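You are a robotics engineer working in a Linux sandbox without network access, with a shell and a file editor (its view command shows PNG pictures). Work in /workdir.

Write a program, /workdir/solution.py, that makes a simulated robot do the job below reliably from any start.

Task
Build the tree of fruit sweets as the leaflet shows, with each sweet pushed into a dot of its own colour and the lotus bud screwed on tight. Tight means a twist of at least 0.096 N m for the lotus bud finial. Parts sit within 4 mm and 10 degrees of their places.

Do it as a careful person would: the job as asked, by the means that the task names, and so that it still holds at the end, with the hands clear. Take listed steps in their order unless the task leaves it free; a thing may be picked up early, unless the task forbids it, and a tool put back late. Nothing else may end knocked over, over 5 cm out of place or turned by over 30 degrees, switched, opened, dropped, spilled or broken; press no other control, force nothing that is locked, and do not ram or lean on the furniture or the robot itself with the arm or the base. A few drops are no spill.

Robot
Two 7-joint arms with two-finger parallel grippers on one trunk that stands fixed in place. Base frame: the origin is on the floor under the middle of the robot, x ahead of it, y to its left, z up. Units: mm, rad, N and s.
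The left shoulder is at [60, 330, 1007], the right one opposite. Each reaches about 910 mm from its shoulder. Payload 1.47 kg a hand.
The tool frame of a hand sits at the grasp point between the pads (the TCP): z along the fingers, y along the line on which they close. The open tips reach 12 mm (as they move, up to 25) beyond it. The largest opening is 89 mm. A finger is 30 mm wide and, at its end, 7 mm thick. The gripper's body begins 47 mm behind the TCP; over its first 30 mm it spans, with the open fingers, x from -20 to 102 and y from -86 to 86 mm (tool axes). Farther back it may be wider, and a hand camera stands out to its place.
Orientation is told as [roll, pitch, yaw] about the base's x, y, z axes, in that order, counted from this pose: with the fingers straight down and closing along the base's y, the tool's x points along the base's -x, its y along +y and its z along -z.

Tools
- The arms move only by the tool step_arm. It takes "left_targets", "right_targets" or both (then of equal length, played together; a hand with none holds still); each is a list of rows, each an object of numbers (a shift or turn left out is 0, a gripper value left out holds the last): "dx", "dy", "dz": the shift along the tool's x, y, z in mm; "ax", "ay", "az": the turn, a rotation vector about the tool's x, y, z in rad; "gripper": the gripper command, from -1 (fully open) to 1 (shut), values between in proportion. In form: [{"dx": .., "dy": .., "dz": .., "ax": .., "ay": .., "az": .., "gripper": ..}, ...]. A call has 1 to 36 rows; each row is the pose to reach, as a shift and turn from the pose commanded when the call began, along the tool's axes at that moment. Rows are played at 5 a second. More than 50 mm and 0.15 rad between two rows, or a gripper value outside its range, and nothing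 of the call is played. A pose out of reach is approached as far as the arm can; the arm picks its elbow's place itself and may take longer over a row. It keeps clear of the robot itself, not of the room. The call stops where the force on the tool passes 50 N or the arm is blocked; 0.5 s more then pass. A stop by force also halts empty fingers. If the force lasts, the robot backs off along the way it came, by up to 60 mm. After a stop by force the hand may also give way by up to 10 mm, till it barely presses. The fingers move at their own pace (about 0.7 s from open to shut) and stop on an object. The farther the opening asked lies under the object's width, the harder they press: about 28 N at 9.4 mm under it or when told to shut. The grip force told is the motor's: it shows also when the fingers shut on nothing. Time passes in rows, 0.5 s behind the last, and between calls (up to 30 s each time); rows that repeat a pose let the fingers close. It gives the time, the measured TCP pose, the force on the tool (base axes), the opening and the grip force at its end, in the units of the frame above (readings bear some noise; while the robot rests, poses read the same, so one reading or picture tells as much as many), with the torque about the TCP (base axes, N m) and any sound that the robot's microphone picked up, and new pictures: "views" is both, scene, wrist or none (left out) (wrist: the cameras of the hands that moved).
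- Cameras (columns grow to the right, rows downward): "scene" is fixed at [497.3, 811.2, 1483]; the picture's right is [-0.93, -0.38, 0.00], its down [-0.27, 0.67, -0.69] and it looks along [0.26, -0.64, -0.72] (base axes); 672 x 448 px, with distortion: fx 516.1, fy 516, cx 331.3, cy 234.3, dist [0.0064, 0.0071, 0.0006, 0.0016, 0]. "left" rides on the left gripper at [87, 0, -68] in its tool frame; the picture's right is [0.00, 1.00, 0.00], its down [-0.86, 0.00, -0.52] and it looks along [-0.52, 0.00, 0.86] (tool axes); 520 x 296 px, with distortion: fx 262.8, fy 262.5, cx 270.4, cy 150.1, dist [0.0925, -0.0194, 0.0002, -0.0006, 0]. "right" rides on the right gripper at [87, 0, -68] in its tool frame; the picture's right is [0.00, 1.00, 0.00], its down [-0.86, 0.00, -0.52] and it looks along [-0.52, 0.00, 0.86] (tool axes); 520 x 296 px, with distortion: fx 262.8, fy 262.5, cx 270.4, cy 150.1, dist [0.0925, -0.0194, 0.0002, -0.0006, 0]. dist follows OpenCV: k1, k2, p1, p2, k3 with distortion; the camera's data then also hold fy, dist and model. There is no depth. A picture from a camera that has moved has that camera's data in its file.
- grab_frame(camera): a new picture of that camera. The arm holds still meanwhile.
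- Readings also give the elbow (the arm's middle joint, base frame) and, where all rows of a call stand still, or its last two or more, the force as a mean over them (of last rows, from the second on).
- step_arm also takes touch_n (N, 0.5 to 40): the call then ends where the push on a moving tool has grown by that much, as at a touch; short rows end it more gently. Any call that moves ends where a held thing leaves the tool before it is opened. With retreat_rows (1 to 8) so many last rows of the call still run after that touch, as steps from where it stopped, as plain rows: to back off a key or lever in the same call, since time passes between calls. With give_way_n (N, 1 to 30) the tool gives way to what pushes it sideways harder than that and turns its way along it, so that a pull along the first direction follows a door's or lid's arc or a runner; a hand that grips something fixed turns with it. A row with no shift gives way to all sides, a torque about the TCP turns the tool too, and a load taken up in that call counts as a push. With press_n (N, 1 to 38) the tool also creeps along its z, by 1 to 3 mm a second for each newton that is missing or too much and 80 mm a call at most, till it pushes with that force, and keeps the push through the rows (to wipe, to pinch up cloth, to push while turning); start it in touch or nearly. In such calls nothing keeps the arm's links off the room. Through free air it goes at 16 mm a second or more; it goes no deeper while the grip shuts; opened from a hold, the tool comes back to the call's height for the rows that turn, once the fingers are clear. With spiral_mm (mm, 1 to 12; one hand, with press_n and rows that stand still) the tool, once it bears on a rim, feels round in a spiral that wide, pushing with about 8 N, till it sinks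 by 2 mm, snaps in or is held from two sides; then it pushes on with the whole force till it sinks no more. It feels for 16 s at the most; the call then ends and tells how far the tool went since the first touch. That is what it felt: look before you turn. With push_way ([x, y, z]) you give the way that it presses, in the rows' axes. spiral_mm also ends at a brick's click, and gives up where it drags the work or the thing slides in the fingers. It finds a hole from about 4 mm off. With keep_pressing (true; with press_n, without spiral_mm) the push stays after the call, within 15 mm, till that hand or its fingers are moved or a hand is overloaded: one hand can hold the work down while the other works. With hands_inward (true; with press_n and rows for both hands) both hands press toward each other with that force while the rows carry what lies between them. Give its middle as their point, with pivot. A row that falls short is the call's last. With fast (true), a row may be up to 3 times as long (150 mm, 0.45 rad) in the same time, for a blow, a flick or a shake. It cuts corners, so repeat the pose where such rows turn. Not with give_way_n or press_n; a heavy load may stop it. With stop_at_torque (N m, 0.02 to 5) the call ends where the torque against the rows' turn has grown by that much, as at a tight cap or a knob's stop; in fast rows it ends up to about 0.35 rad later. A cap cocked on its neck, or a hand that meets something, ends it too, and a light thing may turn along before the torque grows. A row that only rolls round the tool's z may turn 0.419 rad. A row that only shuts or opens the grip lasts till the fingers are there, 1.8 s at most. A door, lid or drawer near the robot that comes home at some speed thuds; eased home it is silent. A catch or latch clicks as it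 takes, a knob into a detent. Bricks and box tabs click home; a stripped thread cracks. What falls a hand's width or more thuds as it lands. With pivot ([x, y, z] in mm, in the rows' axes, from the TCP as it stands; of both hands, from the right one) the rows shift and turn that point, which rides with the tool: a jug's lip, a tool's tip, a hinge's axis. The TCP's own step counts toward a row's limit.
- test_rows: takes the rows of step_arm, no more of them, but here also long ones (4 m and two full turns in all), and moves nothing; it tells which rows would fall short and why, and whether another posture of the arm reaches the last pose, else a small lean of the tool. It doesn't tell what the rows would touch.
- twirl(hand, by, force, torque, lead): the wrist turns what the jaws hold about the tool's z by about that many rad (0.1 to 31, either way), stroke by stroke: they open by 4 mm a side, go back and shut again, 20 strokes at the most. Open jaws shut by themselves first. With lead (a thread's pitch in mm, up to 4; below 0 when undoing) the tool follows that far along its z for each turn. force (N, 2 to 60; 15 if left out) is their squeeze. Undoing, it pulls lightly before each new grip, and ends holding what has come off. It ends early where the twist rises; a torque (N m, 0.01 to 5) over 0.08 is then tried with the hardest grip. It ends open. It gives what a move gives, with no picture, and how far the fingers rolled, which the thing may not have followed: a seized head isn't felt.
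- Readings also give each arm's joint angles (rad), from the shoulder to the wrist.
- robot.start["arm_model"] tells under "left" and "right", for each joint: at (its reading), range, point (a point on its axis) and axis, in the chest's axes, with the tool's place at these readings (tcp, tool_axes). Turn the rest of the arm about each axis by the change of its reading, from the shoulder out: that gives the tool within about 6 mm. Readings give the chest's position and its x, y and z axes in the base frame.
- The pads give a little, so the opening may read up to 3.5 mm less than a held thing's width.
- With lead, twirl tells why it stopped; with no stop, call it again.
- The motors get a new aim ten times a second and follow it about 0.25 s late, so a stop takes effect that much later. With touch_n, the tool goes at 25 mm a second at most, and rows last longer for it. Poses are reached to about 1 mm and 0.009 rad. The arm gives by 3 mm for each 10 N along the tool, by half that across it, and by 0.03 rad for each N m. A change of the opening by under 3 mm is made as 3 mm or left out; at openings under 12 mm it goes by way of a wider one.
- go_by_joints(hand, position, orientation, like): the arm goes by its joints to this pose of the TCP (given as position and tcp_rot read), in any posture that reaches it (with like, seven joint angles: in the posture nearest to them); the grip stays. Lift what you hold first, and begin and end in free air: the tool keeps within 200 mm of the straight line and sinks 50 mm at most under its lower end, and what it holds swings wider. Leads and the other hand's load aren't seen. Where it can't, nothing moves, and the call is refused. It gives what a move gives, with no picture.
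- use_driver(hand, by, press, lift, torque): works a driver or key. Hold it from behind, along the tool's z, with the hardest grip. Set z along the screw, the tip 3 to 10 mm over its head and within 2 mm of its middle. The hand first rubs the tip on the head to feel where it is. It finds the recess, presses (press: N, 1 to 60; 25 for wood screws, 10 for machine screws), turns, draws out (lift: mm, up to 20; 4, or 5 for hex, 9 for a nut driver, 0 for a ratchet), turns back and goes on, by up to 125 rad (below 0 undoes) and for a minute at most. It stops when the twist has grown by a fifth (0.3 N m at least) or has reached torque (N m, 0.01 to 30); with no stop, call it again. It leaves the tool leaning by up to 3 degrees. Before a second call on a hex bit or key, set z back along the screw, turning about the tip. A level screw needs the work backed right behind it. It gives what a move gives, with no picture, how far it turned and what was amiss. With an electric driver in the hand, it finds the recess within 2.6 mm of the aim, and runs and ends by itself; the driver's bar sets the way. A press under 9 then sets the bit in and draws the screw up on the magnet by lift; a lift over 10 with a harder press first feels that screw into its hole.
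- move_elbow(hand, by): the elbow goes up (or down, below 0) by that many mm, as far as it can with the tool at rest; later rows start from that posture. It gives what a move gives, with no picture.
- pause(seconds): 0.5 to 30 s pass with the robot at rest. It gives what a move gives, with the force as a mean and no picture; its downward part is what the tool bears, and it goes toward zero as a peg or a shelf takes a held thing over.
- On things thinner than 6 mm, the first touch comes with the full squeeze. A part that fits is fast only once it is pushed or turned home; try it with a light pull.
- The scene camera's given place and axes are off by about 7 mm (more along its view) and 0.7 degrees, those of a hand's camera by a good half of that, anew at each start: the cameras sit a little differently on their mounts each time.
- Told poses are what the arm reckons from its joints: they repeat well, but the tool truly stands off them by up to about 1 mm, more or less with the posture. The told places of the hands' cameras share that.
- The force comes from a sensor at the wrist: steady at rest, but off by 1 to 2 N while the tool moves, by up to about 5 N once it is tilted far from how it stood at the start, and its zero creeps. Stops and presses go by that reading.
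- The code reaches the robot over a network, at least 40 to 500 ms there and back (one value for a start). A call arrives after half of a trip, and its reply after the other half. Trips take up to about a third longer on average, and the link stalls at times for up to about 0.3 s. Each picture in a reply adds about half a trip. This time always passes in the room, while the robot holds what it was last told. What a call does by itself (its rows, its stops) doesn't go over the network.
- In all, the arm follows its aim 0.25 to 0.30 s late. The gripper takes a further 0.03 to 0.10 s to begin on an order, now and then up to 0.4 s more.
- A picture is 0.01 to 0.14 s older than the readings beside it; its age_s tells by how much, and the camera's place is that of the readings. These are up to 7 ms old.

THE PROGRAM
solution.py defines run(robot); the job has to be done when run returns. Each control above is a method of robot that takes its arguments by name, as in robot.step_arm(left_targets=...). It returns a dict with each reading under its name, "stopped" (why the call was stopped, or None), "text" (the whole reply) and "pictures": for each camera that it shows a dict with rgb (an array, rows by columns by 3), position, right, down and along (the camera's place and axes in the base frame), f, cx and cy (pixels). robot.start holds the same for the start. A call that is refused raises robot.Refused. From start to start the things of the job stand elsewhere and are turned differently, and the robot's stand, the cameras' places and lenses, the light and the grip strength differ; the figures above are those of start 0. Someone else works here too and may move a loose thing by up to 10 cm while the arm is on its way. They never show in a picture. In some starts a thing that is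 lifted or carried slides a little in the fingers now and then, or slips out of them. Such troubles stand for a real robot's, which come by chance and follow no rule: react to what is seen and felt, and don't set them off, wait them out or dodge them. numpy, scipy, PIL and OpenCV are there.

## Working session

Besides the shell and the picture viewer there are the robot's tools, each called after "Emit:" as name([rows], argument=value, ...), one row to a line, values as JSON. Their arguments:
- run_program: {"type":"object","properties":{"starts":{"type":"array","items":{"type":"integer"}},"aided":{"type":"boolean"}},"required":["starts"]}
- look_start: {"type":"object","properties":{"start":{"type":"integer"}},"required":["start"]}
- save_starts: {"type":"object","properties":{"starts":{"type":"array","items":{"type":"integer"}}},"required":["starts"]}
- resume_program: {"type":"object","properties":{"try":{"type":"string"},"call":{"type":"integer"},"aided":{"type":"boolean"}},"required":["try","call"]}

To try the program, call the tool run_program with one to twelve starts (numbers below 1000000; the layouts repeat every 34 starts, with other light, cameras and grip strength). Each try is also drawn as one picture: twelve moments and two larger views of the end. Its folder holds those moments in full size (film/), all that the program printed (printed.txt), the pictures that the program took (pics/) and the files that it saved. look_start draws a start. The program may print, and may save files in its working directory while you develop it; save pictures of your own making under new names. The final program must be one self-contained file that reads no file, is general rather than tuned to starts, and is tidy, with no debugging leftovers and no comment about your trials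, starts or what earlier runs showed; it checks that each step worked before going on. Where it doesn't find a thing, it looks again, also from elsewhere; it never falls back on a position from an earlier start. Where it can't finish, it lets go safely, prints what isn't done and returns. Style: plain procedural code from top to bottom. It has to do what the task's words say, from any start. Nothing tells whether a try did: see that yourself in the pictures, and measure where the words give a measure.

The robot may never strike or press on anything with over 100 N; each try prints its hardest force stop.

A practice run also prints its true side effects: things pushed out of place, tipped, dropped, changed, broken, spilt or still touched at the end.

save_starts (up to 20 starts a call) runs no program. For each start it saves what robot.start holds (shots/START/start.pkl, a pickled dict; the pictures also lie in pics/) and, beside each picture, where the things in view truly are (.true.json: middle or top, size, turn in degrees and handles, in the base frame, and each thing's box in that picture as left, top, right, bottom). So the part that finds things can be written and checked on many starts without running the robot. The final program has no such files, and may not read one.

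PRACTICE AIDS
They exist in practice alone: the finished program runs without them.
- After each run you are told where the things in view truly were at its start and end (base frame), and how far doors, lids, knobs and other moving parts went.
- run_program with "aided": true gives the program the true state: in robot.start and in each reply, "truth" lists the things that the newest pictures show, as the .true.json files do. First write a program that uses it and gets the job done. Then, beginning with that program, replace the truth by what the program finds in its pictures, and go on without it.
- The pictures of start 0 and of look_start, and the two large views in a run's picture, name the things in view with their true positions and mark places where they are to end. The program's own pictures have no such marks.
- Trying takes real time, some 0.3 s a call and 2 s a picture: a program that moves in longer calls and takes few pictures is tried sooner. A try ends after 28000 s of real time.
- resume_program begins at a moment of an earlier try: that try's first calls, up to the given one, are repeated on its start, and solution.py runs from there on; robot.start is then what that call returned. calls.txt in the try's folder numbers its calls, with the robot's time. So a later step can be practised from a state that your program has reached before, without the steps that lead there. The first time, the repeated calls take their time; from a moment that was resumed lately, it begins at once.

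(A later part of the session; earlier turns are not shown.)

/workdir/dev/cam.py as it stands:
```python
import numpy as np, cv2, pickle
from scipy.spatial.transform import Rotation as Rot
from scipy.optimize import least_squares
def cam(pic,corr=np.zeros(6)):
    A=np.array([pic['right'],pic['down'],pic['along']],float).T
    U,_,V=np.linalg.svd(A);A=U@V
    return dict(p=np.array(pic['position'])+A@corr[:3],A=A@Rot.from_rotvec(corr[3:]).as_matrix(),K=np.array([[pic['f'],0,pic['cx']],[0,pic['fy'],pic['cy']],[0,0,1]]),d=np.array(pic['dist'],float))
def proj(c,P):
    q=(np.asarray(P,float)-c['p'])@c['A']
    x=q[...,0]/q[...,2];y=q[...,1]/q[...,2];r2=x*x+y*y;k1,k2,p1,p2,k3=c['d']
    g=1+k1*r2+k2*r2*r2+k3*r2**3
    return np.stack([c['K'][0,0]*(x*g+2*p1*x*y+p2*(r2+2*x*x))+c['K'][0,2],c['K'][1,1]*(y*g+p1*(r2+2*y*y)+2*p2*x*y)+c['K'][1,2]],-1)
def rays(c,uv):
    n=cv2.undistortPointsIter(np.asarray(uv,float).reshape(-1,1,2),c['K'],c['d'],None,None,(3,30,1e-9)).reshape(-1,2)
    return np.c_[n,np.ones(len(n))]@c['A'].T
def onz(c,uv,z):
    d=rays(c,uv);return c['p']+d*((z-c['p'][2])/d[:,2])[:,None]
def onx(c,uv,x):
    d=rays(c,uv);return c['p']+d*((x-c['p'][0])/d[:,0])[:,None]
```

```bash
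cd /workdir; for i in 1 2 3 4 5 6; do echo "=== e$i"; cat dev/e$i.py; done; cat dev/m1.py
```

```text
=== e1
def run(robot):
    print(os.getcwd(),os.listdir('.'),os.path.exists('/workdir/dev/base.py'))
    note(robot.start)
    print([m for m in dir(robot) if not m.startswith('_')])
    print(robot.start.get('truth'))
    try:
        for p,t in [((779,398,765),0),((779,398,765),.2),((762,177,980),0),((762,177,980),.2),((808,-13,765),.8),((740,330,765),0),((770,330,765),0),((780,330,765),0)]:
            y=np.arctan2(p[1]-330,p[0]-60)
            r=robot.test_rows(left_targets=rows_to('left',p,rot(y,t),n=1)); print(p,t,r['text'])
        r=go(robot,'left',(700,150,1000),rot(0,.6),'both','leaflet')
        print(r['text']); print(list(r.keys()))
        go(robot,'left',(800,220,940),rot(0,.8),'wrist','leaflet')
        go(robot,'left',(800,120,940),rot(0,.8),'wrist','leaflet')
        go(robot,'left',(800,40,940),rot(0,.8),'wrist','leaflet')
        go(robot,'left',(750,177,830),rot(0,.2),'wrist','ped')
        go(robot,'left',(750,177,810),rot(0,.6),'wrist','ped')
        go(robot,'left',(740,300,860),rot(0,.2),'none')
        go(robot,'left',(770,398,830),rot(0,.2),'wrist','large')
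        go(robot,'left',(770,398,815),rot(0,.7),'wrist','large')
        go(robot,'left',(600,361,860),rot(0,.2),'none')
        go(robot,'left',(589,361,825),rot(0,0),'wrist','small')
        go(robot,'left',(589,361,820),rot(0,.6),'wrist','small')
        go(robot,'left',(589,470,830),rot(0,.6),'wrist','bud')
        go(robot,'left',(540,470,780),rot(0,.8),'wrist','bud')
        go(robot,'left',(500,400,900),rot(0,.2),'none')
        go(robot,'right',(640,-63,850),rot(0,0),'wrist','tray')
        go(robot,'right',(600,-63,815),rot(0,.6),'wrist','tray')
        go(robot,'right',(600,-63,860),rot(0,.6),'none')
        go(robot,'right',(790,-20,840),rot(0.3,.6),'wrist','medium')
    finally: dump()
=== e2
def run(robot):
    begin(robot)
    try:
        L='left'
        go(L,(600,250,950),rot(1.6,0))
        go(L,(640,250,900),rot(PI,0),'flip','wrist')
        for p,y,t in [((640,361,830),PI,0),((600,361,830),PI/2,0),((600,361,830),PI*1.5-.2,0),((600,361,830),PI,-.4),((760,398,850),PI,-.3),((700,398,850),PI,0),((730,398,860),PI-.7,-.3),((730,398,860),PI+.7,-.3)]:
            go(L,p,rot(y,t),'cal','wrist')
        go(L,(762,177,850),rot(PI+.21,-.15),'ped','wrist')
        go(L,(762,177,820),None,'ped','wrist',grip=G(40))
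        # finger tips onto the plate
        go(L,(762,177,790),None,'touch',touch_n=3)
        pause(L)
        by(L,(0,0,0),tag='still')
        by(L,(0,0,4),tag='up',views='wrist')
        grip(L,0,views='wrist')
        by(L,(0,0,15),tag='lift',step=8,views='both'); pause(L)
        by(L,(-150,0,0),tag='carry',views='both')
        by(L,(0,0,-25),tag='down',touch_n=4); pause(L)
        grip(L,50)
        by(L,(0,0,60),tag='up',views='both'); print(tr('pedestal'))
        go(L,(779,398,860),rot(PI,-.2),grip=G(70),views='wrist')
        go(L,(779,398,772),None,'post',views='wrist')
        grip(L,0,views='wrist')
        by(L,(0,0,85),tag='lift',step=20,views='both'); pause(L); print(tr('large'))
        c=tr('pedestal')[0]; dy=np.radians(c['yaw']+90)
        go(L,(c['centre'][0],c['centre'][1],857),rot(PI+dy,-.2),'over','both'); print(tr('large'))
        by(L,(0,0,-40),tag='down',touch_n=3,views='both'); pause(L); print(tr('large'))
        for i in range(6):
            by(L,(0,0,-2),tag='push',hold=2)
            if S.last['left_force'][2]>30: break
        by(L,(0,0,0),views='both'); print(tr('large'),tr('pedestal'))
        by(L,(0,0,25),tag='lift',step=5,views='both'); pause(L); print(tr('large'),tr('pedestal'))
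        by(L,(0,0,-30),tag='down',touch_n=12,views='both'); pause(L)
        grip(L,70)
        by(L,(0,0,70),tag='up',views='both'); print(tr('large'),tr('pedestal'))
    finally: dump()
=== e3
def sweet(name,src,dst,yaw,tilt,yaw2,w,zg):
    Rr='right'
    R=rot(yaw,tilt)
    # contact point in the tool frame
    k=np.array([-8*np.sign(tilt)*(abs(tilt)>.1)*-1,0,24.5-7])
    tcp=lambda P,R: np.array(P,float)-R@k
    go(Rr,tcp((*src,zg+70),R),R,'above','wrist',grip=G(w+12))
    go(Rr,tcp((*src,zg),R),R,'at','wrist',step=20)
    grip(Rr,0,views='wrist'); print(near(name,(*src,750)))
    for i in range(4): by(Rr,(0,0,3),tag='pull',hold=1)
    by(Rr,(0,0,90),tag='lift',views='wrist'); print(near(name,(*src,850)))
    R=rot(yaw2,tilt)
    go(Rr,tcp((*dst,zg+48+50),R),R,'over','wrist')
    go(Rr,tcp((*dst,zg+48+20),R),R,'over','wrist'); snap('left'); print(near(name,(*dst,820)))
    for i in range(13):
        by(Rr,(0,0,-2),tag='push',hold=1)
        if S.last['right_force'][2]>20: break
    snap('right');snap('left'); print(near(name,(*dst,820)))
    by(Rr,(0,0,2),tag='ease')
    grip(Rr,w+12)
    by(Rr,(0,0,70),views='wrist',step=20); print(near(name,(*dst,820)))
def run(robot):
    begin(robot)
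    try:
        L='left'
        go(L,(560,380,900),rot(PI*1.5-.2,0))
        go(L,(560,300,870),rot(PI*1.5-.2,.5),grip=-1,views='wrist')
        sweet('mango',(623,-17),(580.3,98.5),0,0,.4,22,754)
        go('right',(600,-50,900),rot(-1.5,0))
        go('right',(600,-50,900),rot(-PI+.4,0))
        sweet('chilli',(668,-60),(633.7,253.5),-PI+.4,-.55,-PI+.8,16,753)
        sweet('mango',(579,-19),(687.5,191.6),-PI+.4,-.55,-PI+.7,22,754)
    finally: dump()
=== e4
def tier(h,name,src,syaw,dst,dyaw,yaw,tilt,zbase):
    R=rot(yaw,tilt); k=np.array([0,0,10.])
    tcp=lambda P,R: np.array(P,float)-R@k
    go(h,tcp((*src,860),R),R,'above','wrist',grip=G(70))
    go(h,tcp((*src,760),R),R,'at','wrist',step=25)
    grip(h,0,views='wrist')
    by(h,(0,0,10),step=5); 
    go(h,tcp((*src,zbase+40+35),R),R,'up'); pause(h); print(tr(name))
    R=rot(yaw+np.radians(dyaw-syaw),tilt)
    go(h,tcp((*dst,zbase+40+35),R),R,'over','both'); print(tr(name))
    go(h,tcp((*dst,zbase+40+15),R),R,'over')
    go(h,tcp((*dst,zbase+40-3),R),R,'down','both',step=3); print(tr(name))
    by(h,(0,0,2))
    grip(h,70)
    by(h,(0,0,90),views='wrist'); print(tr(name))
def run(robot):
    begin(robot)
    try:
        L='left'
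        go(L,(500,450,1000),rot(PI,0))
        go('right',(700,50,920),None)
        tier('right','medium',(808,-13),-101,(607,175.5),-78,-PI+.35,-.65,832)
        go('right',(500,-200,1000),rot(-PI+.3,0))
        tier('left','small',(589,361),-95,(607,175.5),-78,PI,0,892)
        go(L,(581,472,1000),rot(PI,0))
        go(L,(581,472,820),None,'bud','wrist',grip=G(50))
        go(L,(581,472,755),None,'bud','wrist')
        grip(L,0,views='wrist')
        go(L,(581,472,1050),None,'lift','wrist'); pause(L); print(tr('bud'))
        go(L,(607,175.5,1020),None,'over','both'); print(tr('bud'))
        go('right',(540,60,1000),rot(.9-2*PI,.5) if 0 else rot(-1.5,0))
        go('right',(540,60,1010),rot(0,0))
        go('right',(560,80,990),rot(.9,.5),views='wrist')
        go(L,(607,175.5,1003),None,'over','wrist'); snap('right'); print(tr('bud'))
        for i in range(10):
            by(L,(0,0,-2),tag='push',hold=1)
            if S.last['left_force'][2]>4: break
        snap('right'); print(tr('bud'))
    finally: dump()
=== e5
def run(robot):
    begin(robot)
    try:
        L='left'
        snap('right'); print(tr('bud'))
        print(S.last['left_joint angles'])
        by(L,(0,0,0),hold=2)
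        for i in range(8):
            rows=[dict(az=.2*k) for k in range(1,4)]
            r=note(robot.step_arm(left_targets=rows+[rows[-1]]*2,press_n=3,stop_at_torque=.2)); show('turn',L,r); print(r['left_tcp_rot'])
            if i==3:
                S.cmd[L]=pose(r,L); grip(L,42); snap('right'); print(tr('bud'))
                go(L,None,rot(PI,0)); grip(L,0)
        snap('right'); print(tr('bud'))
        for i in range(3):
            r=note(robot.twirl(hand=L,by=6.28,lead=1.5,torque=.13,force=15)); show('twirl',L,r); print(r['text'][:1500] if i==0 else r['left_tcp_rot'])
            snap('right'); print(tr('bud'),tr('small'),tr('pedestal'))
    finally: dump()
=== e6
def run(robot):
    begin(robot)
    try:
        L='left'
        t0=time.time(); print(time.ctime())
        for i in range(2):
            r=note(robot.twirl(hand=L,by=14,lead=1.0,torque=.14,force=20)); show('twirl',L,r); print(r['text'][-400:], r['left_tcp_rot'],time.time()-t0)
            snap('right'); print(tr('bud'),tr('small'),tr('medium'),tr('large'),tr('pedestal'),time.time()-t0)
            if r['stopped'] or r['fingers rolled']<13.9: break
        S.cmd[L]=pose(r,L)
        y=r['left_tcp_rot'][2]
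        grip(L,0); pause(L)
        for i in range(1,12):
            go(L,None,rot(y-.03*i),'tw',hold=4); print(S.last.get('left_mean force'))
            if S.last['left_ft_torque'][2]>.2: break
        snap('right'); print(tr('bud'),tr('small'),tr('medium'),tr('large'),tr('pedestal'),time.time()-t0)
        print(time.ctime())
    finally: dump()
import sys;sys.path.insert(0,'dev')
from cam import *
L=pickle.load(open('runs/004_start0/log.pkl','rb'))
P=[(t,r['pictures']) for t,r in L if r.get('pictures')]
for t,p in P: print(t,list(p))
left=[(t,p['left']) for t,p in P if 'left' in p]
# dot outlines: non-green saturated blobs near predicted places
def dots(c,rgb,cen,R,z,n,a0):
    out=[]
    f=rgb.astype(float)
    g=(f[...,1]-f[...,0])/(f.sum(-1)+30)
    for k in range(n):
        a=a0+2*np.pi*k/n; C=np.array([cen[0]+R*np.cos(a),cen[1]+R*np.sin(a),z])
        for it in range(3):
            th=np.linspace(0,2*np.pi,48,endpoint=False); rr=np.linspace(6,21,76)
            Q=C+np.stack([np.cos(th)[:,None]*rr,np.sin(th)[:,None]*rr,0*th[:,None]*rr],-1)
            uv=proj(c,Q).astype(np.float32)
            if ((Q-c['p'])@c['A'])[...,2].min()<20 or uv.min()<1 or uv[...,0].max()>518 or uv[...,1].max()>294: C=None;break
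            s=cv2.remap(f[...,0].astype(np.float32),uv[...,0],uv[...,1],cv2.INTER_LINEAR)
            d=-np.gradient(cv2.GaussianBlur(s,(9,1),2),axis=1); i=d.argmax(1)
            E=Q[np.arange(48),i]
            r=least_squares(lambda x:np.hypot(E[:,0]-x[0],E[:,1]-x[1])-x[2],[C[0],C[1],13],loss='cauchy',f_scale=.3)
            C=np.array([r.x[0],r.x[1],z])
        if C is not None and np.median(abs(r.fun))<.3 and np.percentile(abs(r.fun),80)<.6: out.append((k,proj(c,C),proj(c,E),r.x[2]))
    return out
obs=[]
for t,p in left:
    c=cam(p)
    for j,(cen,R,n,a0) in enumerate([((779,398),82,6,0),((589,361),33,3,np.radians(-5)),((808,-13),52,6,np.radians(-11+30))]):
        o=dots(c,p['rgb'],cen,R,738,n,a0)
        print(t,j,[(k,round(r,1)) for k,_,_,r in o])
        obs+=[(p,j,k,n,uv,E) for k,uv,E,r in o]
def res(x):
    o=[]
    for p,j,k,n,uv,E in obs:
        t=x[7+4*j:11+4*j];a=t[2]+2*np.pi*k/n
        o+=list(proj(cam(p,x[:6]),[t[0]+t[3]*np.cos(a),t[1]+t[3]*np.sin(a),x[6]])-uv)
    return np.r_[o,x[:3]/3*.3,x[3:6]/.006*.3]
r=least_squares(res,[0]*6+[738,779,398,0,82,589,361,-.09,33,808,-13,.33,52],loss='soft_l1')
np.set_printoptions(suppress=True,precision=3)
print(r.x,np.std(r.fun)); print(r.fun)
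np.save('dev/corr0.npy',r.x[:6])
for p,j,k,n,uv,E in obs:
    Q=onz(cam(p,r.x[:6]),E,r.x[6]); print(j,k,np.median(np.linalg.norm(Q-onz(cam(p,r.x[:6]),uv,r.x[6]),axis=1)).round(2),end='; ')
```

View /workdir/start0/pics/000_scene.png

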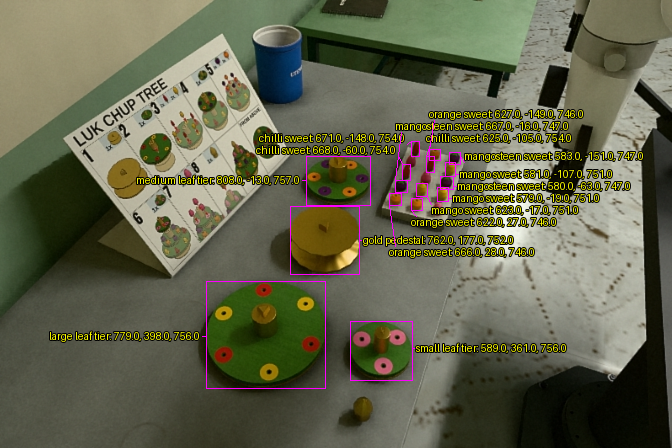

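```bash
cd /workdir; ls runs runs/005_start0 runs/005_start0/pics v | head -150; python -c "
import pickle
s=pickle.load(open('shots/0/start.pkl','rb'))
for k,v in s.items():
    if k not in('pictures','truth'): print(k,v)
"; cat shots/0/pics/000_left.true.json | head -c 3000
```

```text
runs:
003_start8
004_start0
005_start0
006_start0
007_start0
008_start0
009_start0

runs/005_start0:
calls.txt
film
film.png
log.pkl
pics
printed.txt
solution.py

runs/005_start0/pics:
000_left.json
000_left.png
000_right.json
000_right.png
000_scene.json
000_scene.png
002_left.json
002_left.png
004_left.json
004_left.png
005_left.json
005_left.png
006_left.json
006_left.png
008_left.json
008_left.png
009_left.json
009_left.png
010_left.json
010_left.png
012_left.json
012_left.png
013_left.json
013_left.png
014_left.json
014_left.png
016_left.json
016_left.png
021_left.json
021_left.png
022_left.json
022_left.png
023_left.json
023_left.png
023_scene.json
023_scene.png
025_left.json
025_left.png
025_scene.json
025_scene.png
030_left.json
030_left.png
030_scene.json
030_scene.png
031_left.json
031_left.png
032_left.json
032_left.png
033_left.json
033_left.png
035_left.json
035_left.png
035_scene.json
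035_scene.png
037_left.json
037_left.png
037_scene.json
037_scene.png
038_left.json
038_left.png
038_scene.json
038_scene.png
047_left.json
047_left.png
047_scene.json
047_scene.png
048_left.json
048_left.png
048_scene.json
048_scene.png
050_left.json
050_left.png
050_scene.json
050_scene.png
053_left.json
053_left.png
053_scene.json
053_scene.png

v:
a.png
all0.png
all1.png
all2.png
b.png
c.png
hand.png
leaf0.png
parts0.png
stopped None
text time: 0.0
left_position: [413.0, 208.7, 1056.0]
left_tcp_rot: [0.0, 0.0, 0.0]
left_force: [0.0, 0.0, 0.0]
left_ft_torque: [0.0, 0.0, 0.0]
left_gripper_width: 88.7
left_grasp_force: 0.0
left_joint angles: [0.658, -0.375, -0.272, 2.143, -0.101, 1.363, -2.716]
left_elbow: [20.9, 378.1, 1297.9]
right_position: [420.7, -193.6, 1051.5]
right_tcp_rot: [0.0, 0.0, -0.002]
right_force: [0.0, 0.0, 0.0]
right_ft_torque: [0.0, 0.0, 0.0]
right_gripper_width: 88.7
right_grasp_force: 0.0
right_joint angles: [1.426, -0.529, -0.838, 2.103, -0.389, 1.422, -2.419]
right_elbow: [81.0, -451.9, 1278.0]
chest position: [0.2, -0.1, 1007.0]
chest axes: [[1.0, -0.0004, 0.0], [0.0004, 1.0, 0.0], [0.0, 0.0, 1.0]]
time 0.0
left_position [413.0, 208.7, 1056.0]
left_tcp_rot [0.0, 0.0, 0.0]
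left_force [0.0, 0.0, 0.0]
left_ft_torque [0.0, 0.0, 0.0]
left_gripper_width 88.7
left_grasp_force 0.0
left_joint angles [0.658, -0.375, -0.272, 2.143, -0.101, 1.363, -2.716]
left_elbow [20.9, 378.1, 1297.9]
right_position [420.7, -193.6, 1051.5]
right_tcp_rot [0.0, 0.0, -0.002]
right_force [0.0, 0.0, 0.0]
right_ft_torque [0.0, 0.0, 0.0]
right_gripper_width 88.7
right_grasp_force 0.0
right_joint angles [1.426, -0.529, -0.838, 2.103, -0.389, 1.422, -2.419]
right_elbow [81.0, -451.9, 1278.0]
chest position [0.2, -0.1, 1007.0]
chest axes [[1.0, -0.0004, 0.0], [0.0004, 1.0, 0.0], [0.0, 0.0, 1.0]]
arm_model {'left': {'at': [0.65851, -0.37559, -0.27175, 2.14292, -0.10123, 1.3631, -2.71591], 'range': [[-3.05433, 3.05433], [-2.02458, 2.05949], [-3.05433, 3.05433], [-0.05236, 3.15905], [-3.05433, 3.05433], [-1.65806, 3.10669], [-3.05433, 3.05433]], 'point': [[60.0, 330.0, 0.0], [60.0, 330.0, 0.0], [-25.0, 395.8, 272.6], [20.8, 378.1, 291.1], [343.7, 240.2, 295.8], [343.7, 240.2, 295.8], [412.9, 208.9, 198.8]], 'axis': [[0.0, 0.0, -1.0], [0.612, 0.7909, 0.0], [0.2901, -0.2245, -0.9303], [0.3921, 0.9147, -0.0985], [-0.891, 0.4042, 0.2066], [0.4132, 0.9106, 0.0004], [0.0001, -0.0005, 1.0]], 'slides': [False, False, False, False, False, False, False], 'tcp': [412.9, 209.0, 49.0], 'tool_axes': [[-1.0, 0.0003, 0.0001], [0.0003, 1.0, 0.0005], [-0.0001, 0.0005, -1.0]]}, 'right': {'at': [1.42541, -0.52866, -0.83846, 2.10277, -0.38956, 1.42227, -2.41972], 'range': [[-3.05433, 3.05433], [-2.02458, 2.05949], [-3.05433, 3.05433], [-0.05236, 3.15905], [-3.05433, 3.05433], [-1.65806, 3.10669], [-3.05433, 3.05433]], 'point': [[60.0, -330.0, 0.0], [60.0, -330.0, 0.0], [38.6, -476.2, 253.0], [81.6, -451.9, 270.7], [363.5, -243.5, 291.1], [363.5, -243.5, 291.1], [420.7, -193.3, 194.2]], 'axis': [[0.0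, 0.0, 1.0], [-0.9894, 0.1449, 0.0], [-0.0731, -0.499, 0.8635], [-0.5685, 0.7322, 0.375], [0.7432, 0.6526, -0.1475], [-0.6599, 0.7514, -0.0006], [0.0008, -0.0001, -1.0]], 'slides': [False, False, False, False, False, False, False], 'tcp': [420.8, -193.3, 44.4], 'tool_axes': [[-1.0, 0.0011, -0.0008], [0.0011, 1.0, -0.0001], [0.0008, -0.0001, -1.0]]}}
{"time_s": 0.0, "things": [{"name": "gold pedestal", "centre": [762.0, 177.0, 752.0], "size": [134.0, 134.0, 65.0], "yaw": -78.0, "tilt": 0, "foot_top_z": [720.0, 785.0], "box": [220, 200, 287, 266]}, {"name": "large leaf tier", "centre": [779.0, 398.0, 756.0], "size": [200.0, 200.0, 73.0], "yaw": -90.0, "tilt": 0, "foot_top_z": [720.0, 793.0], "box": [310, 194, 387, 267]}, {"name": "mango sweet", "centre": [623.0, -17.0, 751.0], "size": [22.0, 22.0, 47.0], "yaw": -88.0, "tilt": 0, "foot_top_z": [728.0, 775.0], "box": [130, 176, 146, 193]}, {"name": "chilli sweet", "centre": [668.0, -60.0, 754.0], "size": [16.0, 16.0, 53.0], "yaw": -88.0, "tilt": 0, "foot_top_z": [728.0, 781.0]}, {"name": "mango sweet", "centre": [581.0, -107.0, 751.0], "size": [22.0, 22.0, 47.0], "yaw": -88.0, "tilt": 0, "foot_top_z": [728.0, 775.0], "box": [63, 157, 83, 173]}, {"name": "chilli sweet", "centre": [625.0, -105.0, 754.0], "size": [16.0, 16.0, 53.0], "yaw": -88.0, "tilt": 0, "foot_top_z": [728.0, 781.0], "box": [75, 178, 94, 196]}, {"name": "mango sweet", "centre": [579.0, -19.0, 751.0], "size": [22.0, 22.0, 47.0], "yaw": -88.0, "tilt": 0, "foot_top_z": [728.0, 775.0], "box": [122, 156, 139, 171]}, {"name": "chilli sweet", "centre": [671.0, -148.0, 754.0], "size": [16.0, 16.0, 53.0], "yaw": -88.0, "tilt": 0, "foot_top_z": [728.0, 781.0], "box": [58, 198, 78, 217]}, {"name": "medium leaf tier", "centre": [808.0, -13.0, 757.0], "size": [140.0, 140.0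, 73.0], "yaw": -101.0, "tilt": 0, "foot_top_z": [720.0, 793.0], "box": [147, 216, 202, 274]}, {"name": "orange sweet", "centre": [622.0, 27.0, 746.0], "size": [24.0, 24.0, 37.0], "yaw": -88.0, "tilt": 0, "foot_top_z": [728.0, 765.0], "box": [157, 175, 173, 190]}, {"name": "mangosteen sweet", "centre": [667.0, -16.0, 747.0], "size": [25.0, 25.0, 39.0], "yaw": -88.0, "tilt": 0, "foot_top_z": [728.0, 767.0], "box": [138, 196, 154, 210]}, {"name": "orange sweet", "centre": [627.0, -149.0, 746.0], "size": [24.0, 24.0, 37.0], "yaw": -88.0, "tilt": 0, "foot_top_z": [728.0, 765.0], "box": [48, 178, 68, 194]}, {"name": "mangosteen sweet", "centre": [580.0, -63.0, 747.0], "size": [25.0, 25.0, 39.0], "yaw": -88.0, "tilt": 0, "foot_top_z": [728.0, 767.0], "box": [93, 155, 113, 172]}, {"name": "orange sweet", "centre": [666.0, 28.0, 746.0], "size": [24.0, 24.0, 37.0], "yaw": -88.0, "tilt": 0, "foot_top_z": [728.0, 765.0], "box": [163, 194, 178, 208]}, {"name": "mangosteen sweet", "centre": [583.0, -151.0, 747.0], "size": [25.0, 25.0, 39.0], "yaw": -88.0, "tilt": 0, "foot_top_z": [728.0, 767.0], "box": [34, 157, 57, 173]}, {"name": "small leaf tier", "centre": [589.0, 361.0, 756.0], "size": [100.0, 100.0, 72.0], "yaw": -95.0, "tilt": 0, "foot_top_z": [720.0, 792.0], "box": [326, 131, 387, 183]}]}
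```

```bash
cd /workdir; cat dev/mont.py; python dev/mont.py v/a.png 1.5 2 shots/0/pics/000_left.png shots/5/pics/000_right.png shots/12/pics/000_left.png shots/20/pics/000_right.png runs/005_start0/pics/014_left.png runs/005_start0/pics/016_left.png; ls runs/006_start0/pics runs/007_start0/pics | grep png | tr '\n' ' '; cat runs/006_start0/printed.txt | head -60 | cut -c1-220
```

```text
import sys
from PIL import Image, ImageDraw
# usage: mont.py out scale cols files...
out,scale,cols=sys.argv[1],float(sys.argv[2]),int(sys.argv[3]); fs=sys.argv[4:]
ims=[Image.open(f).convert('RGB') for f in fs]
w=int(max(i.width for i in ims)*scale);h=int(max(i.height for i in ims)*scale)
W=Image.new('RGB',(w*cols,h*((len(ims)+cols-1)//cols)))
for k,(i,f) in enumerate(zip(ims,fs)):
    i=i.resize((int(i.width*scale),int(i.height*scale)),Image.BICUBIC)
    ImageDraw.Draw(i).text((3,3),f.split('/')[-1],fill=(255,255,0))
    W.paste(i,((k%cols)*w,(k//cols)*h))
W.save(out)
059_left.png 059_scene.png 061_left.png 062_right.png 064_right.png 065_right.png 071_right.png 072_right.png 073_right.png 075_left.png 091_right.png 092_left.png 095_right.png 099_right.png 101_right.png 102_right.png 108_right.png 109_right.png 110_right.png 111_left.png 127_right.png 128_left.png 131_right.png 133_right.png 134_right.png 135_right.png 141_right.png 142_right.png 143_right.png 144_left.png 160_right.png 161_left.png 164_right.png 166_right.png 170_right.png 171_right.png 172_right.png 177_right.png 177_scene.png 179_right.png 179_scene.png 182_right.png 184_left.png 185_left.png 187_left.png 191_left.png 191_scene.png 193_left.png 193_scene.png 196_left.png 198_left.png 199_left.png 200_left.png 201_left.png 204_left.png 204_scene.png 207_right.png 208_left.png 209_right.png 217_right.png 86.7  l [559.5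 379.8 900.9] err [-0.5 -0.2  0.9] [ 1.96 -0.39  4.8 ] F [-0.1, 0.2, 0.0] T [-0.03, -0.01, -0.01] w 70.4 0.2 []
88.2  l [560.3 300.5 870.7] err [0.3 0.5 0.7] [ 5.88 -1.19  0.8 ] F [-0.4, 0.2, -0.3] T [-0.04, -0.05, 0.03] w 88.7 0.1 []
90.8 above r [622.8 -17.1 840.9] err [-0.2 -0.1 -0.6] [-5.    4.    0.01] F [0.1, 0.2, -0.1] T [-0.02, 0.01, 0.01] w 34.0 0.0 []
92.3 at r [624.1 -17.2 771.7] err [ 1.1 -0.2  0.2] [-2.  0.  0.] F [0.2, 0.2, 0.3] T [-0.02, 0.03, -0.01] w 34.0 0.0 []
93.5 grip r [623.1 -17.1 771.6] err [ 0.1 -0.1  0.1] [-2.  1.  0.] F [0.2, 0.1, 0.4] T [-0.02, 0.04, 0.0] w 19.3 28.6 []
('mango sweet', [623.0, -17.0, 752.0], -88.0, 0, [728.0, 775.0])
94.6 pull r [623.1 -17.1 774.3] err [ 0.1 -0.1 -0.2] [-2.  1.  0.] F [0.1, 0.0, -0.1] T [0.0, 0.02, 0.01] w 19.3 28.0 []
95.7 pull r [623.1 -17.1 777.6] err [ 0.1 -0.1  0.1] [-2.  1.  0.] F [0.2, 0.1, -0.3] T [-0.01, 0.03, 0.0] w 19.3 28.2 []
96.9 pull r [623.  -17.2 780.4] err [ 0.  -0.2 -0.1] [-2.  1.  0.] F [0.0, 0.2, 0.2] T [-0.02, 0.0, 0.01] w 19.3 27.8 []
98.0 pull r [622.8 -17.4 783.6] err [-0.2 -0.4  0.1] [-2.  1.  0.] F [0.0, 0.2, -0.3] T [-0.02, 0.01, 0.0] w 19.3 27.0 []
99.3 lift r [623.4 -16.6 873.9] err [0.4 0.4 0.4] [-2.  1.  0.] F [0.0, 0.1, 0.0] T [-0.01, 0.0, 0.01] w 19.3 28.0 []
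('mango sweet', [623.0, -16.0, 854.0], -88.0, 0, [830.0, 878.0])
101.5 over r [580.5  97.8 869.3] err [ 0.2 -0.7 -0.2] [ 3.79 -3.83 -1.99] F [-0.2, 0.1, 0.1] T [0.0, -0.02, 0.0] w 19.3 28.0 []
103.2 over r [580.   99.  840.7] err [-0.3  0.5  1.2] [ 1.84  0.78 -2.  ] F [0.2, 0.3, -0.2] T [-0.02, 0.04, 0.0] w 19.3 28.1 []
('mango sweet', [580.0, 100.0, 820.0], -65.0, 0, [797.0, 844.0])
104.6 push r [580.2  99.2 837.9] err [-0.1  0.7  0.4] [ 1.84  0.78 -2.  ] F [-0.1, 0.3, 0.2] T [-0.03, -0.01, 0.0] w 19.3 27.8 []
105.7 push r [580.2  99.2 836. ] err [-0.1  0.7  0.5] [ 1.84  0.78 -2.  ] F [0.1, 0.2, 0.0] T [-0.02, 0.02, 0.01] w 19.3 28.2 []
106.8 push r [580.   99.1 833.8] err [-0.3  0.6  0.3] [ 1.84  0.78 -2.  ] F [0.1, 0.1, -0.1] T [0.0, 0.02, 0.01] w 19.3 28.3 []
107.9 push r [580.1  99.1 832. ] err [-0.2  0.6  0.5] [ 1.84  0.78 -2.  ] F [0.1, 0.5, -0.1] T [-0.06, 0.01, 0.01] w 19.3 27.9 []
109.0 push r [580.   99.  829.8] err [-0.3  0.5  0.3] [ 1.84  0.78 -2.  ] F [0.1, 0.2, -0.1] T [-0.02, 0.03, 0.0] w 19.3 27.9 []
110.2 push r [580.3  99.1 828. ] err [0.  0.6 0.5] [ 1.84  0.78 -2.  ] F [0.1, 0.4, 0.0] T [-0.07, 0.02, 0.01] w 19.3 27.9 []
111.3 push r [580.3  98.9 825.9] err [0.  0.4 0.4] [ 1.07  2.62 -2.  ] F [-0.2, -0.3, 0.2] T [-0.08, -0.01, 0.01] w 18.7 27.9 []
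112.3 push r [580.3  98.7 823.8] err [0.  0.2 0.3] [ 1.84  0.78 -2.  ] F [-0.1, -0.4, 0.1] T [-0.02, 0.0, 0.01] w 18.7 27.9 []
113.4 push r [580.2  98.7 821.9] err [-0.1  0.2  0.4] [ 1.84  0.78 -2.  ] F [-0.1, 0.1, 0.2] T [-0.04, 0.0, 0.0] w 18.7 27.2 []
114.6 push r [580.7  98.3 819.8] err [ 0.4 -0.2  0.3] [ 1.84  0.78 -2.  ] F [0.0, 0.5, -0.1] T [-0.05, 0.0, 0.0] w 18.7 28.0 []
115.7 push r [580.5  98.5 817.6] err [0.2 0.  0.1] [ 1.84  0.78 -2.  ] F [-0.1, 0.3, 0.0] T [-0.04, 0.0, 0.0] w 18.7 27.9 []
117.8 push r [580.7  98.4 816.6] err [ 0.4 -0.1  1.1] [ 1.84  0.78 -2.  ] F [-0.1, 0.2, 2.6] T [-0.08, 0.04, 0.0] w 18.7 27.7 []
118.9 push r [580.7  98.5 816.6] err [0.4 0.  3.1] [ 1.84  0.78 -2.  ] F [-1.5, -0.8, 5.6] T [-0.11, 0.07, 0.0] w 18.7 27.6 []
('mango sweet', [580.0, 99.0, 796.0], -65.0, 0, [773.0, 820.0])
120.2 ease r [580.8  98.5 816.6] err [0.5 0.  1.1] [ 1.84  0.78 -2.  ] F [-0.8, -0.4, 4.1] T [-0.09, 0.06, 0.01] w 18.7 27.9 []
121.7 grip r [580.7  98.3 816.5] err [ 0.4 -0.2  1. ] [ 1.84  0.78 -2.  ] F [0.2, 0.4, 0.2] T [-0.05, 0.04, 0.01] w 34.4 0.0 []
123.2  r [580.4  98.5 885.2] err [ 0.1  0.  -0.3] [ 1.84  0.78 -2.  ] F [-0.1, 0.1, -0.2] T [-0.02, -0.01, 0.01] w 34.4 0.1 []
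('mango sweet', [580.0, 99.0, 797.0], -65.0, 0, [773.0, 820.0])
126.8  r [599.9 -50.1 899.3] err [-0.1 -0.1 -0.7] [ 5.13 -1.63  2.99] F [0.0, 0.1, 0.1] T [-0.01, 0.02, 0.0] w 34.4 0.0 []
129.4  r [599.9 -50.2 899.2] err [-0.1 -0.2 -0.8] [ 1.7  -1.45  1.59] F [0.1, 0.2, 0.0] T [-0.03, 0.02, 0.0] w 34.4 0.0 []
130.9 above r [665.7 -60.3 841.9] err [-0.16  0.61 -0.2 ] [ 3.16  3.5  -0.8 ] F [-0.5, -0.3, 0.0] T [0.07, -0.07, -0.02] w 28.4 0.1 []
132.5 at r [666.2 -60.3 772.5] err [0.34 0.61 0.4 ] [ 2.36  0.99 -0.84] F [-0.2, 0.6, 1.7] T [-0.03, -0.06, -0.04] w 28.4 0.1 []
134.1 grip r [665.5 -61.5 772.6] err [-0.36 -0.59  0.5 ] [ 1.57  0.66 -1.36] F [-0.7, -0.2, 3.8] T [-0.01, -0.03, -0.02] w 14.8 27.9 []
('chilli sweet', [668.0, -60.0, 755.0], -89.0, 0, [728.0, 781.0])
136.1 pull r [666.3 -61.  775.6] err [ 0.44 -0.09  0.5 ] [ 2.36  0.99 -0.84] F [-1.0, -0.1, 0.0] T [0.04, -0.01, 0.01] w 14.8 28.2 []
137.2 pull r [666.1 -60.8 778.6] err [0.24 0.11 0.5 ] [ 2.36  0.99 -0.84] F [-0.5, 0.0, -0.1] T [0.05, -0.05, 0.0] w 14.8 27.6 []
138.3 pull r [666.1 -60.8 782.1] err [0.24 0.11 1.  ] [ 1.57  0.66 -1.36] F [-0.4, 0.2, -0.3] T [0.03, -0.06, -0.03] w 14.8 28.0 []
139.6 pull r [666.4 -60.9 784.1] err [ 0.54  0.01 -0.  ] [ 1.57  0.66 -1.36] F [-0.2, 0.3, -0.1] T [0.0, -0.03, -0.02] w 14.8 27.9 []
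140.7 lift r [665.3 -60.7 874.2] err [-0.56  0.21  0.1 ] [ 1.58  2.84 -0.84] F [-0.6, 0.6, 0.0] T [-0.04, -0.06, -0.05] w 14.8 27.3 []
('chilli sweet', [668.0, -59.0, 856.0], -88.0, 0, [829.0, 882.0])
142.9 over r [632.2 252.  870.4] err [0.12 0.17 0.3 ] [ 1.21 -5.93 -2.51] F [0.0, -0.1, 0.1] T [0.02, -0.01, -0.01] w 14.8 27.9 []
144.7 over r [631.7 252.2 841. ] err [-0.38  0.37  0.9 ] [-0.    0.   -2.41] F [-0.4, 0.1, -0.2] T [0.03, -0.06, -0.02] w 14.8 27.7 []
('chilli sweet', [634.0, 254.0, 823.0], -65.0, 0, [796.0, 849.0])
146.8 push r [632.1 252.1 838.2] err [0.02 0.27 0.1 ] [-0.    0.   -2.41] F [-0.2, 0.1, 0.1] T [0.01, -0.03, -0.01] w 14.8 27.9 []
147.9 push r [632.1 252.1 836.4] err [0.02 0.27 0.3 ] [-0.    0.   -2.41] F [-0.4, 0.0, -0.1] T [0.03, -0.05, -0.01] w 14.8 27.6 []
149.0 push r [632.2 252.1 834.1] err [ 0.12  0.27 -0.  ] [-0.    0.   -2.41] F [-0.4, 0.2, -0.1] T [0.01, -0.05, -0.02] w 14.8 27.6 []
150.1 push r [632.1 252.  832.3] err [0.02 0.17 0.2 ] [-0.    0.   -2.41] F [-0.5, 0.2, -0.2] T [0.01, -0.07, -0.02] w 14.8 27.8 []
151.2 push r [632.  252.1 830.1] err [-0.08  0.27 -0.  ] [-0.    0.   -2.41] F [-0.4, 0.3, -0.1] T [-0.01, -0.05, -0.02] w 14.8 27.9 []
152.3 push r [632.3 252.1 828.1] err [ 0.22  0.27 -0.  ] [-0.    0.   -2.41] F [-0.3, 0.1, -0.2] T [0.01, -0.05, -0.01] w 14.8 27.9 []
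153.4 push r [631.9 251.6 826.6] err [-0.18 -0.23  0.5 ] [-1.43  1.4  -2.41] F [-0.8, 0.3, 0.2] T [-0.05, -0.04, -0.04] w 14.8 28.0 []
154.6 push r [631.9 251.4 825.3] err [-0.18 -0.43  1.2 ] [ 1.19  1.22 -1.36] F [-0.8, -0.4, 0.8] T [0.01, -0.04, -0.02] w 14.8 27.4 []
155.7 push r [632.2 251.8 824.3] err [ 0.12 -0.03  2.2 ] [ 2.38  2.44 -0.32] F [-3.6, -3.2, 3.5] T [0.03, 0.0, 0.05] w 14.8 28.0 []
156.8 push r [632.1 251.8 824. ] err [ 0.02 -0.03  3.9 ] [ 2.62 -0.17 -1.36] F [-2.4, -3.3, 4.2] T [0.05, 0.01, 0.04] w 14.8 28.0 []
157.9 push r [631.9 251.5 823.4] err [-0.18 -0.33  5.3 ] [ 3.81  1.05 -0.31] F [-3.3, -4.4, 5.8] T [0.08, 0.06, 0.05] w 14.8 27.8 []
159.0 push r [632.1 251.7 822.9] err [ 0.02 -0.13  6.8 ] [ 6.55 -0.44  0.22] F [-3.9, -4.2, 7.0] T [0.1, 0.09, 0.08] w 14.8 27.9 []
```

View /workdir/v/a.png

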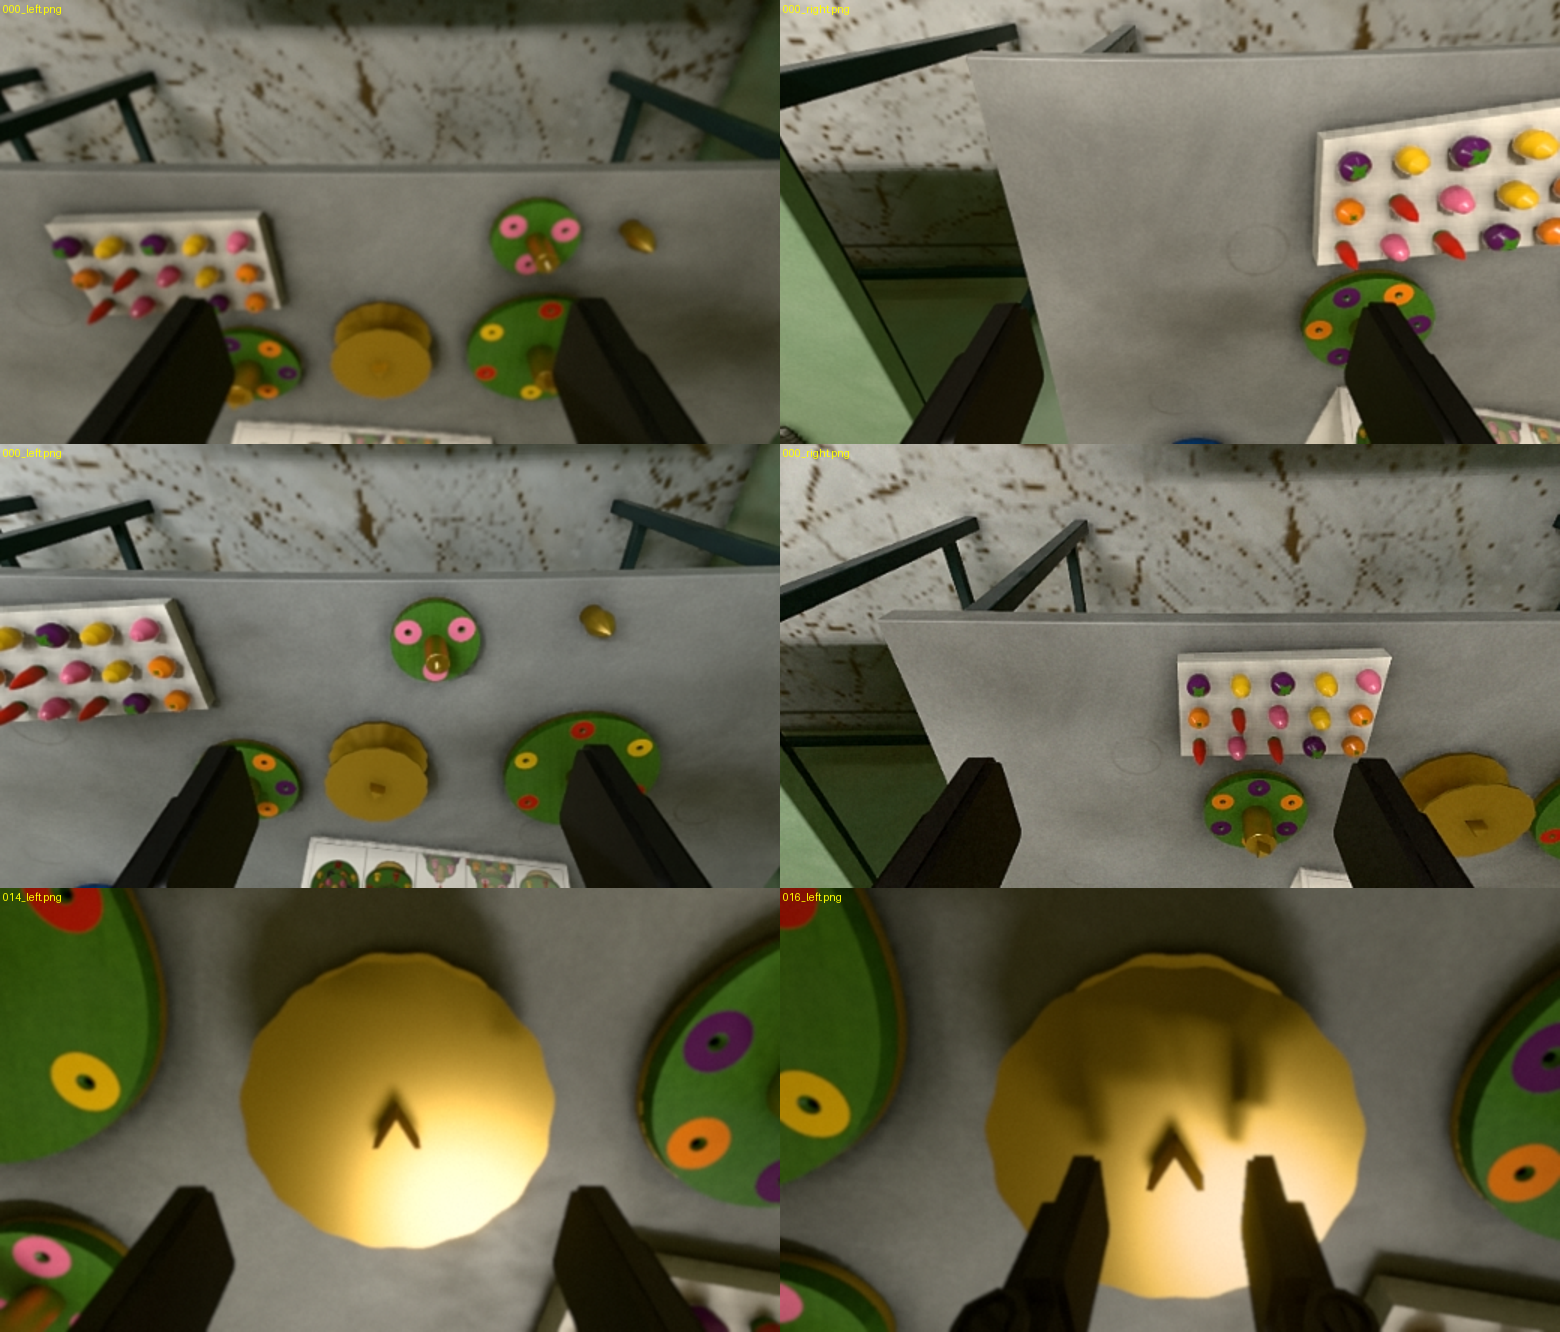

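```bash
cd /workdir; P=runs/006_start0/pics; python dev/mont.py v/a.png 1.25 3 $P/062_right.png $P/065_right.png $P/072_right.png $P/073_right.png $P/075_left.png $P/095_right.png $P/099_right.png $P/102_right.png $P/109_right.png $P/110_right.png $P/111_left.png $P/131_right.png $P/133_right.png $P/142_right.png $P/144_left.png
```

```text
(no output)
```

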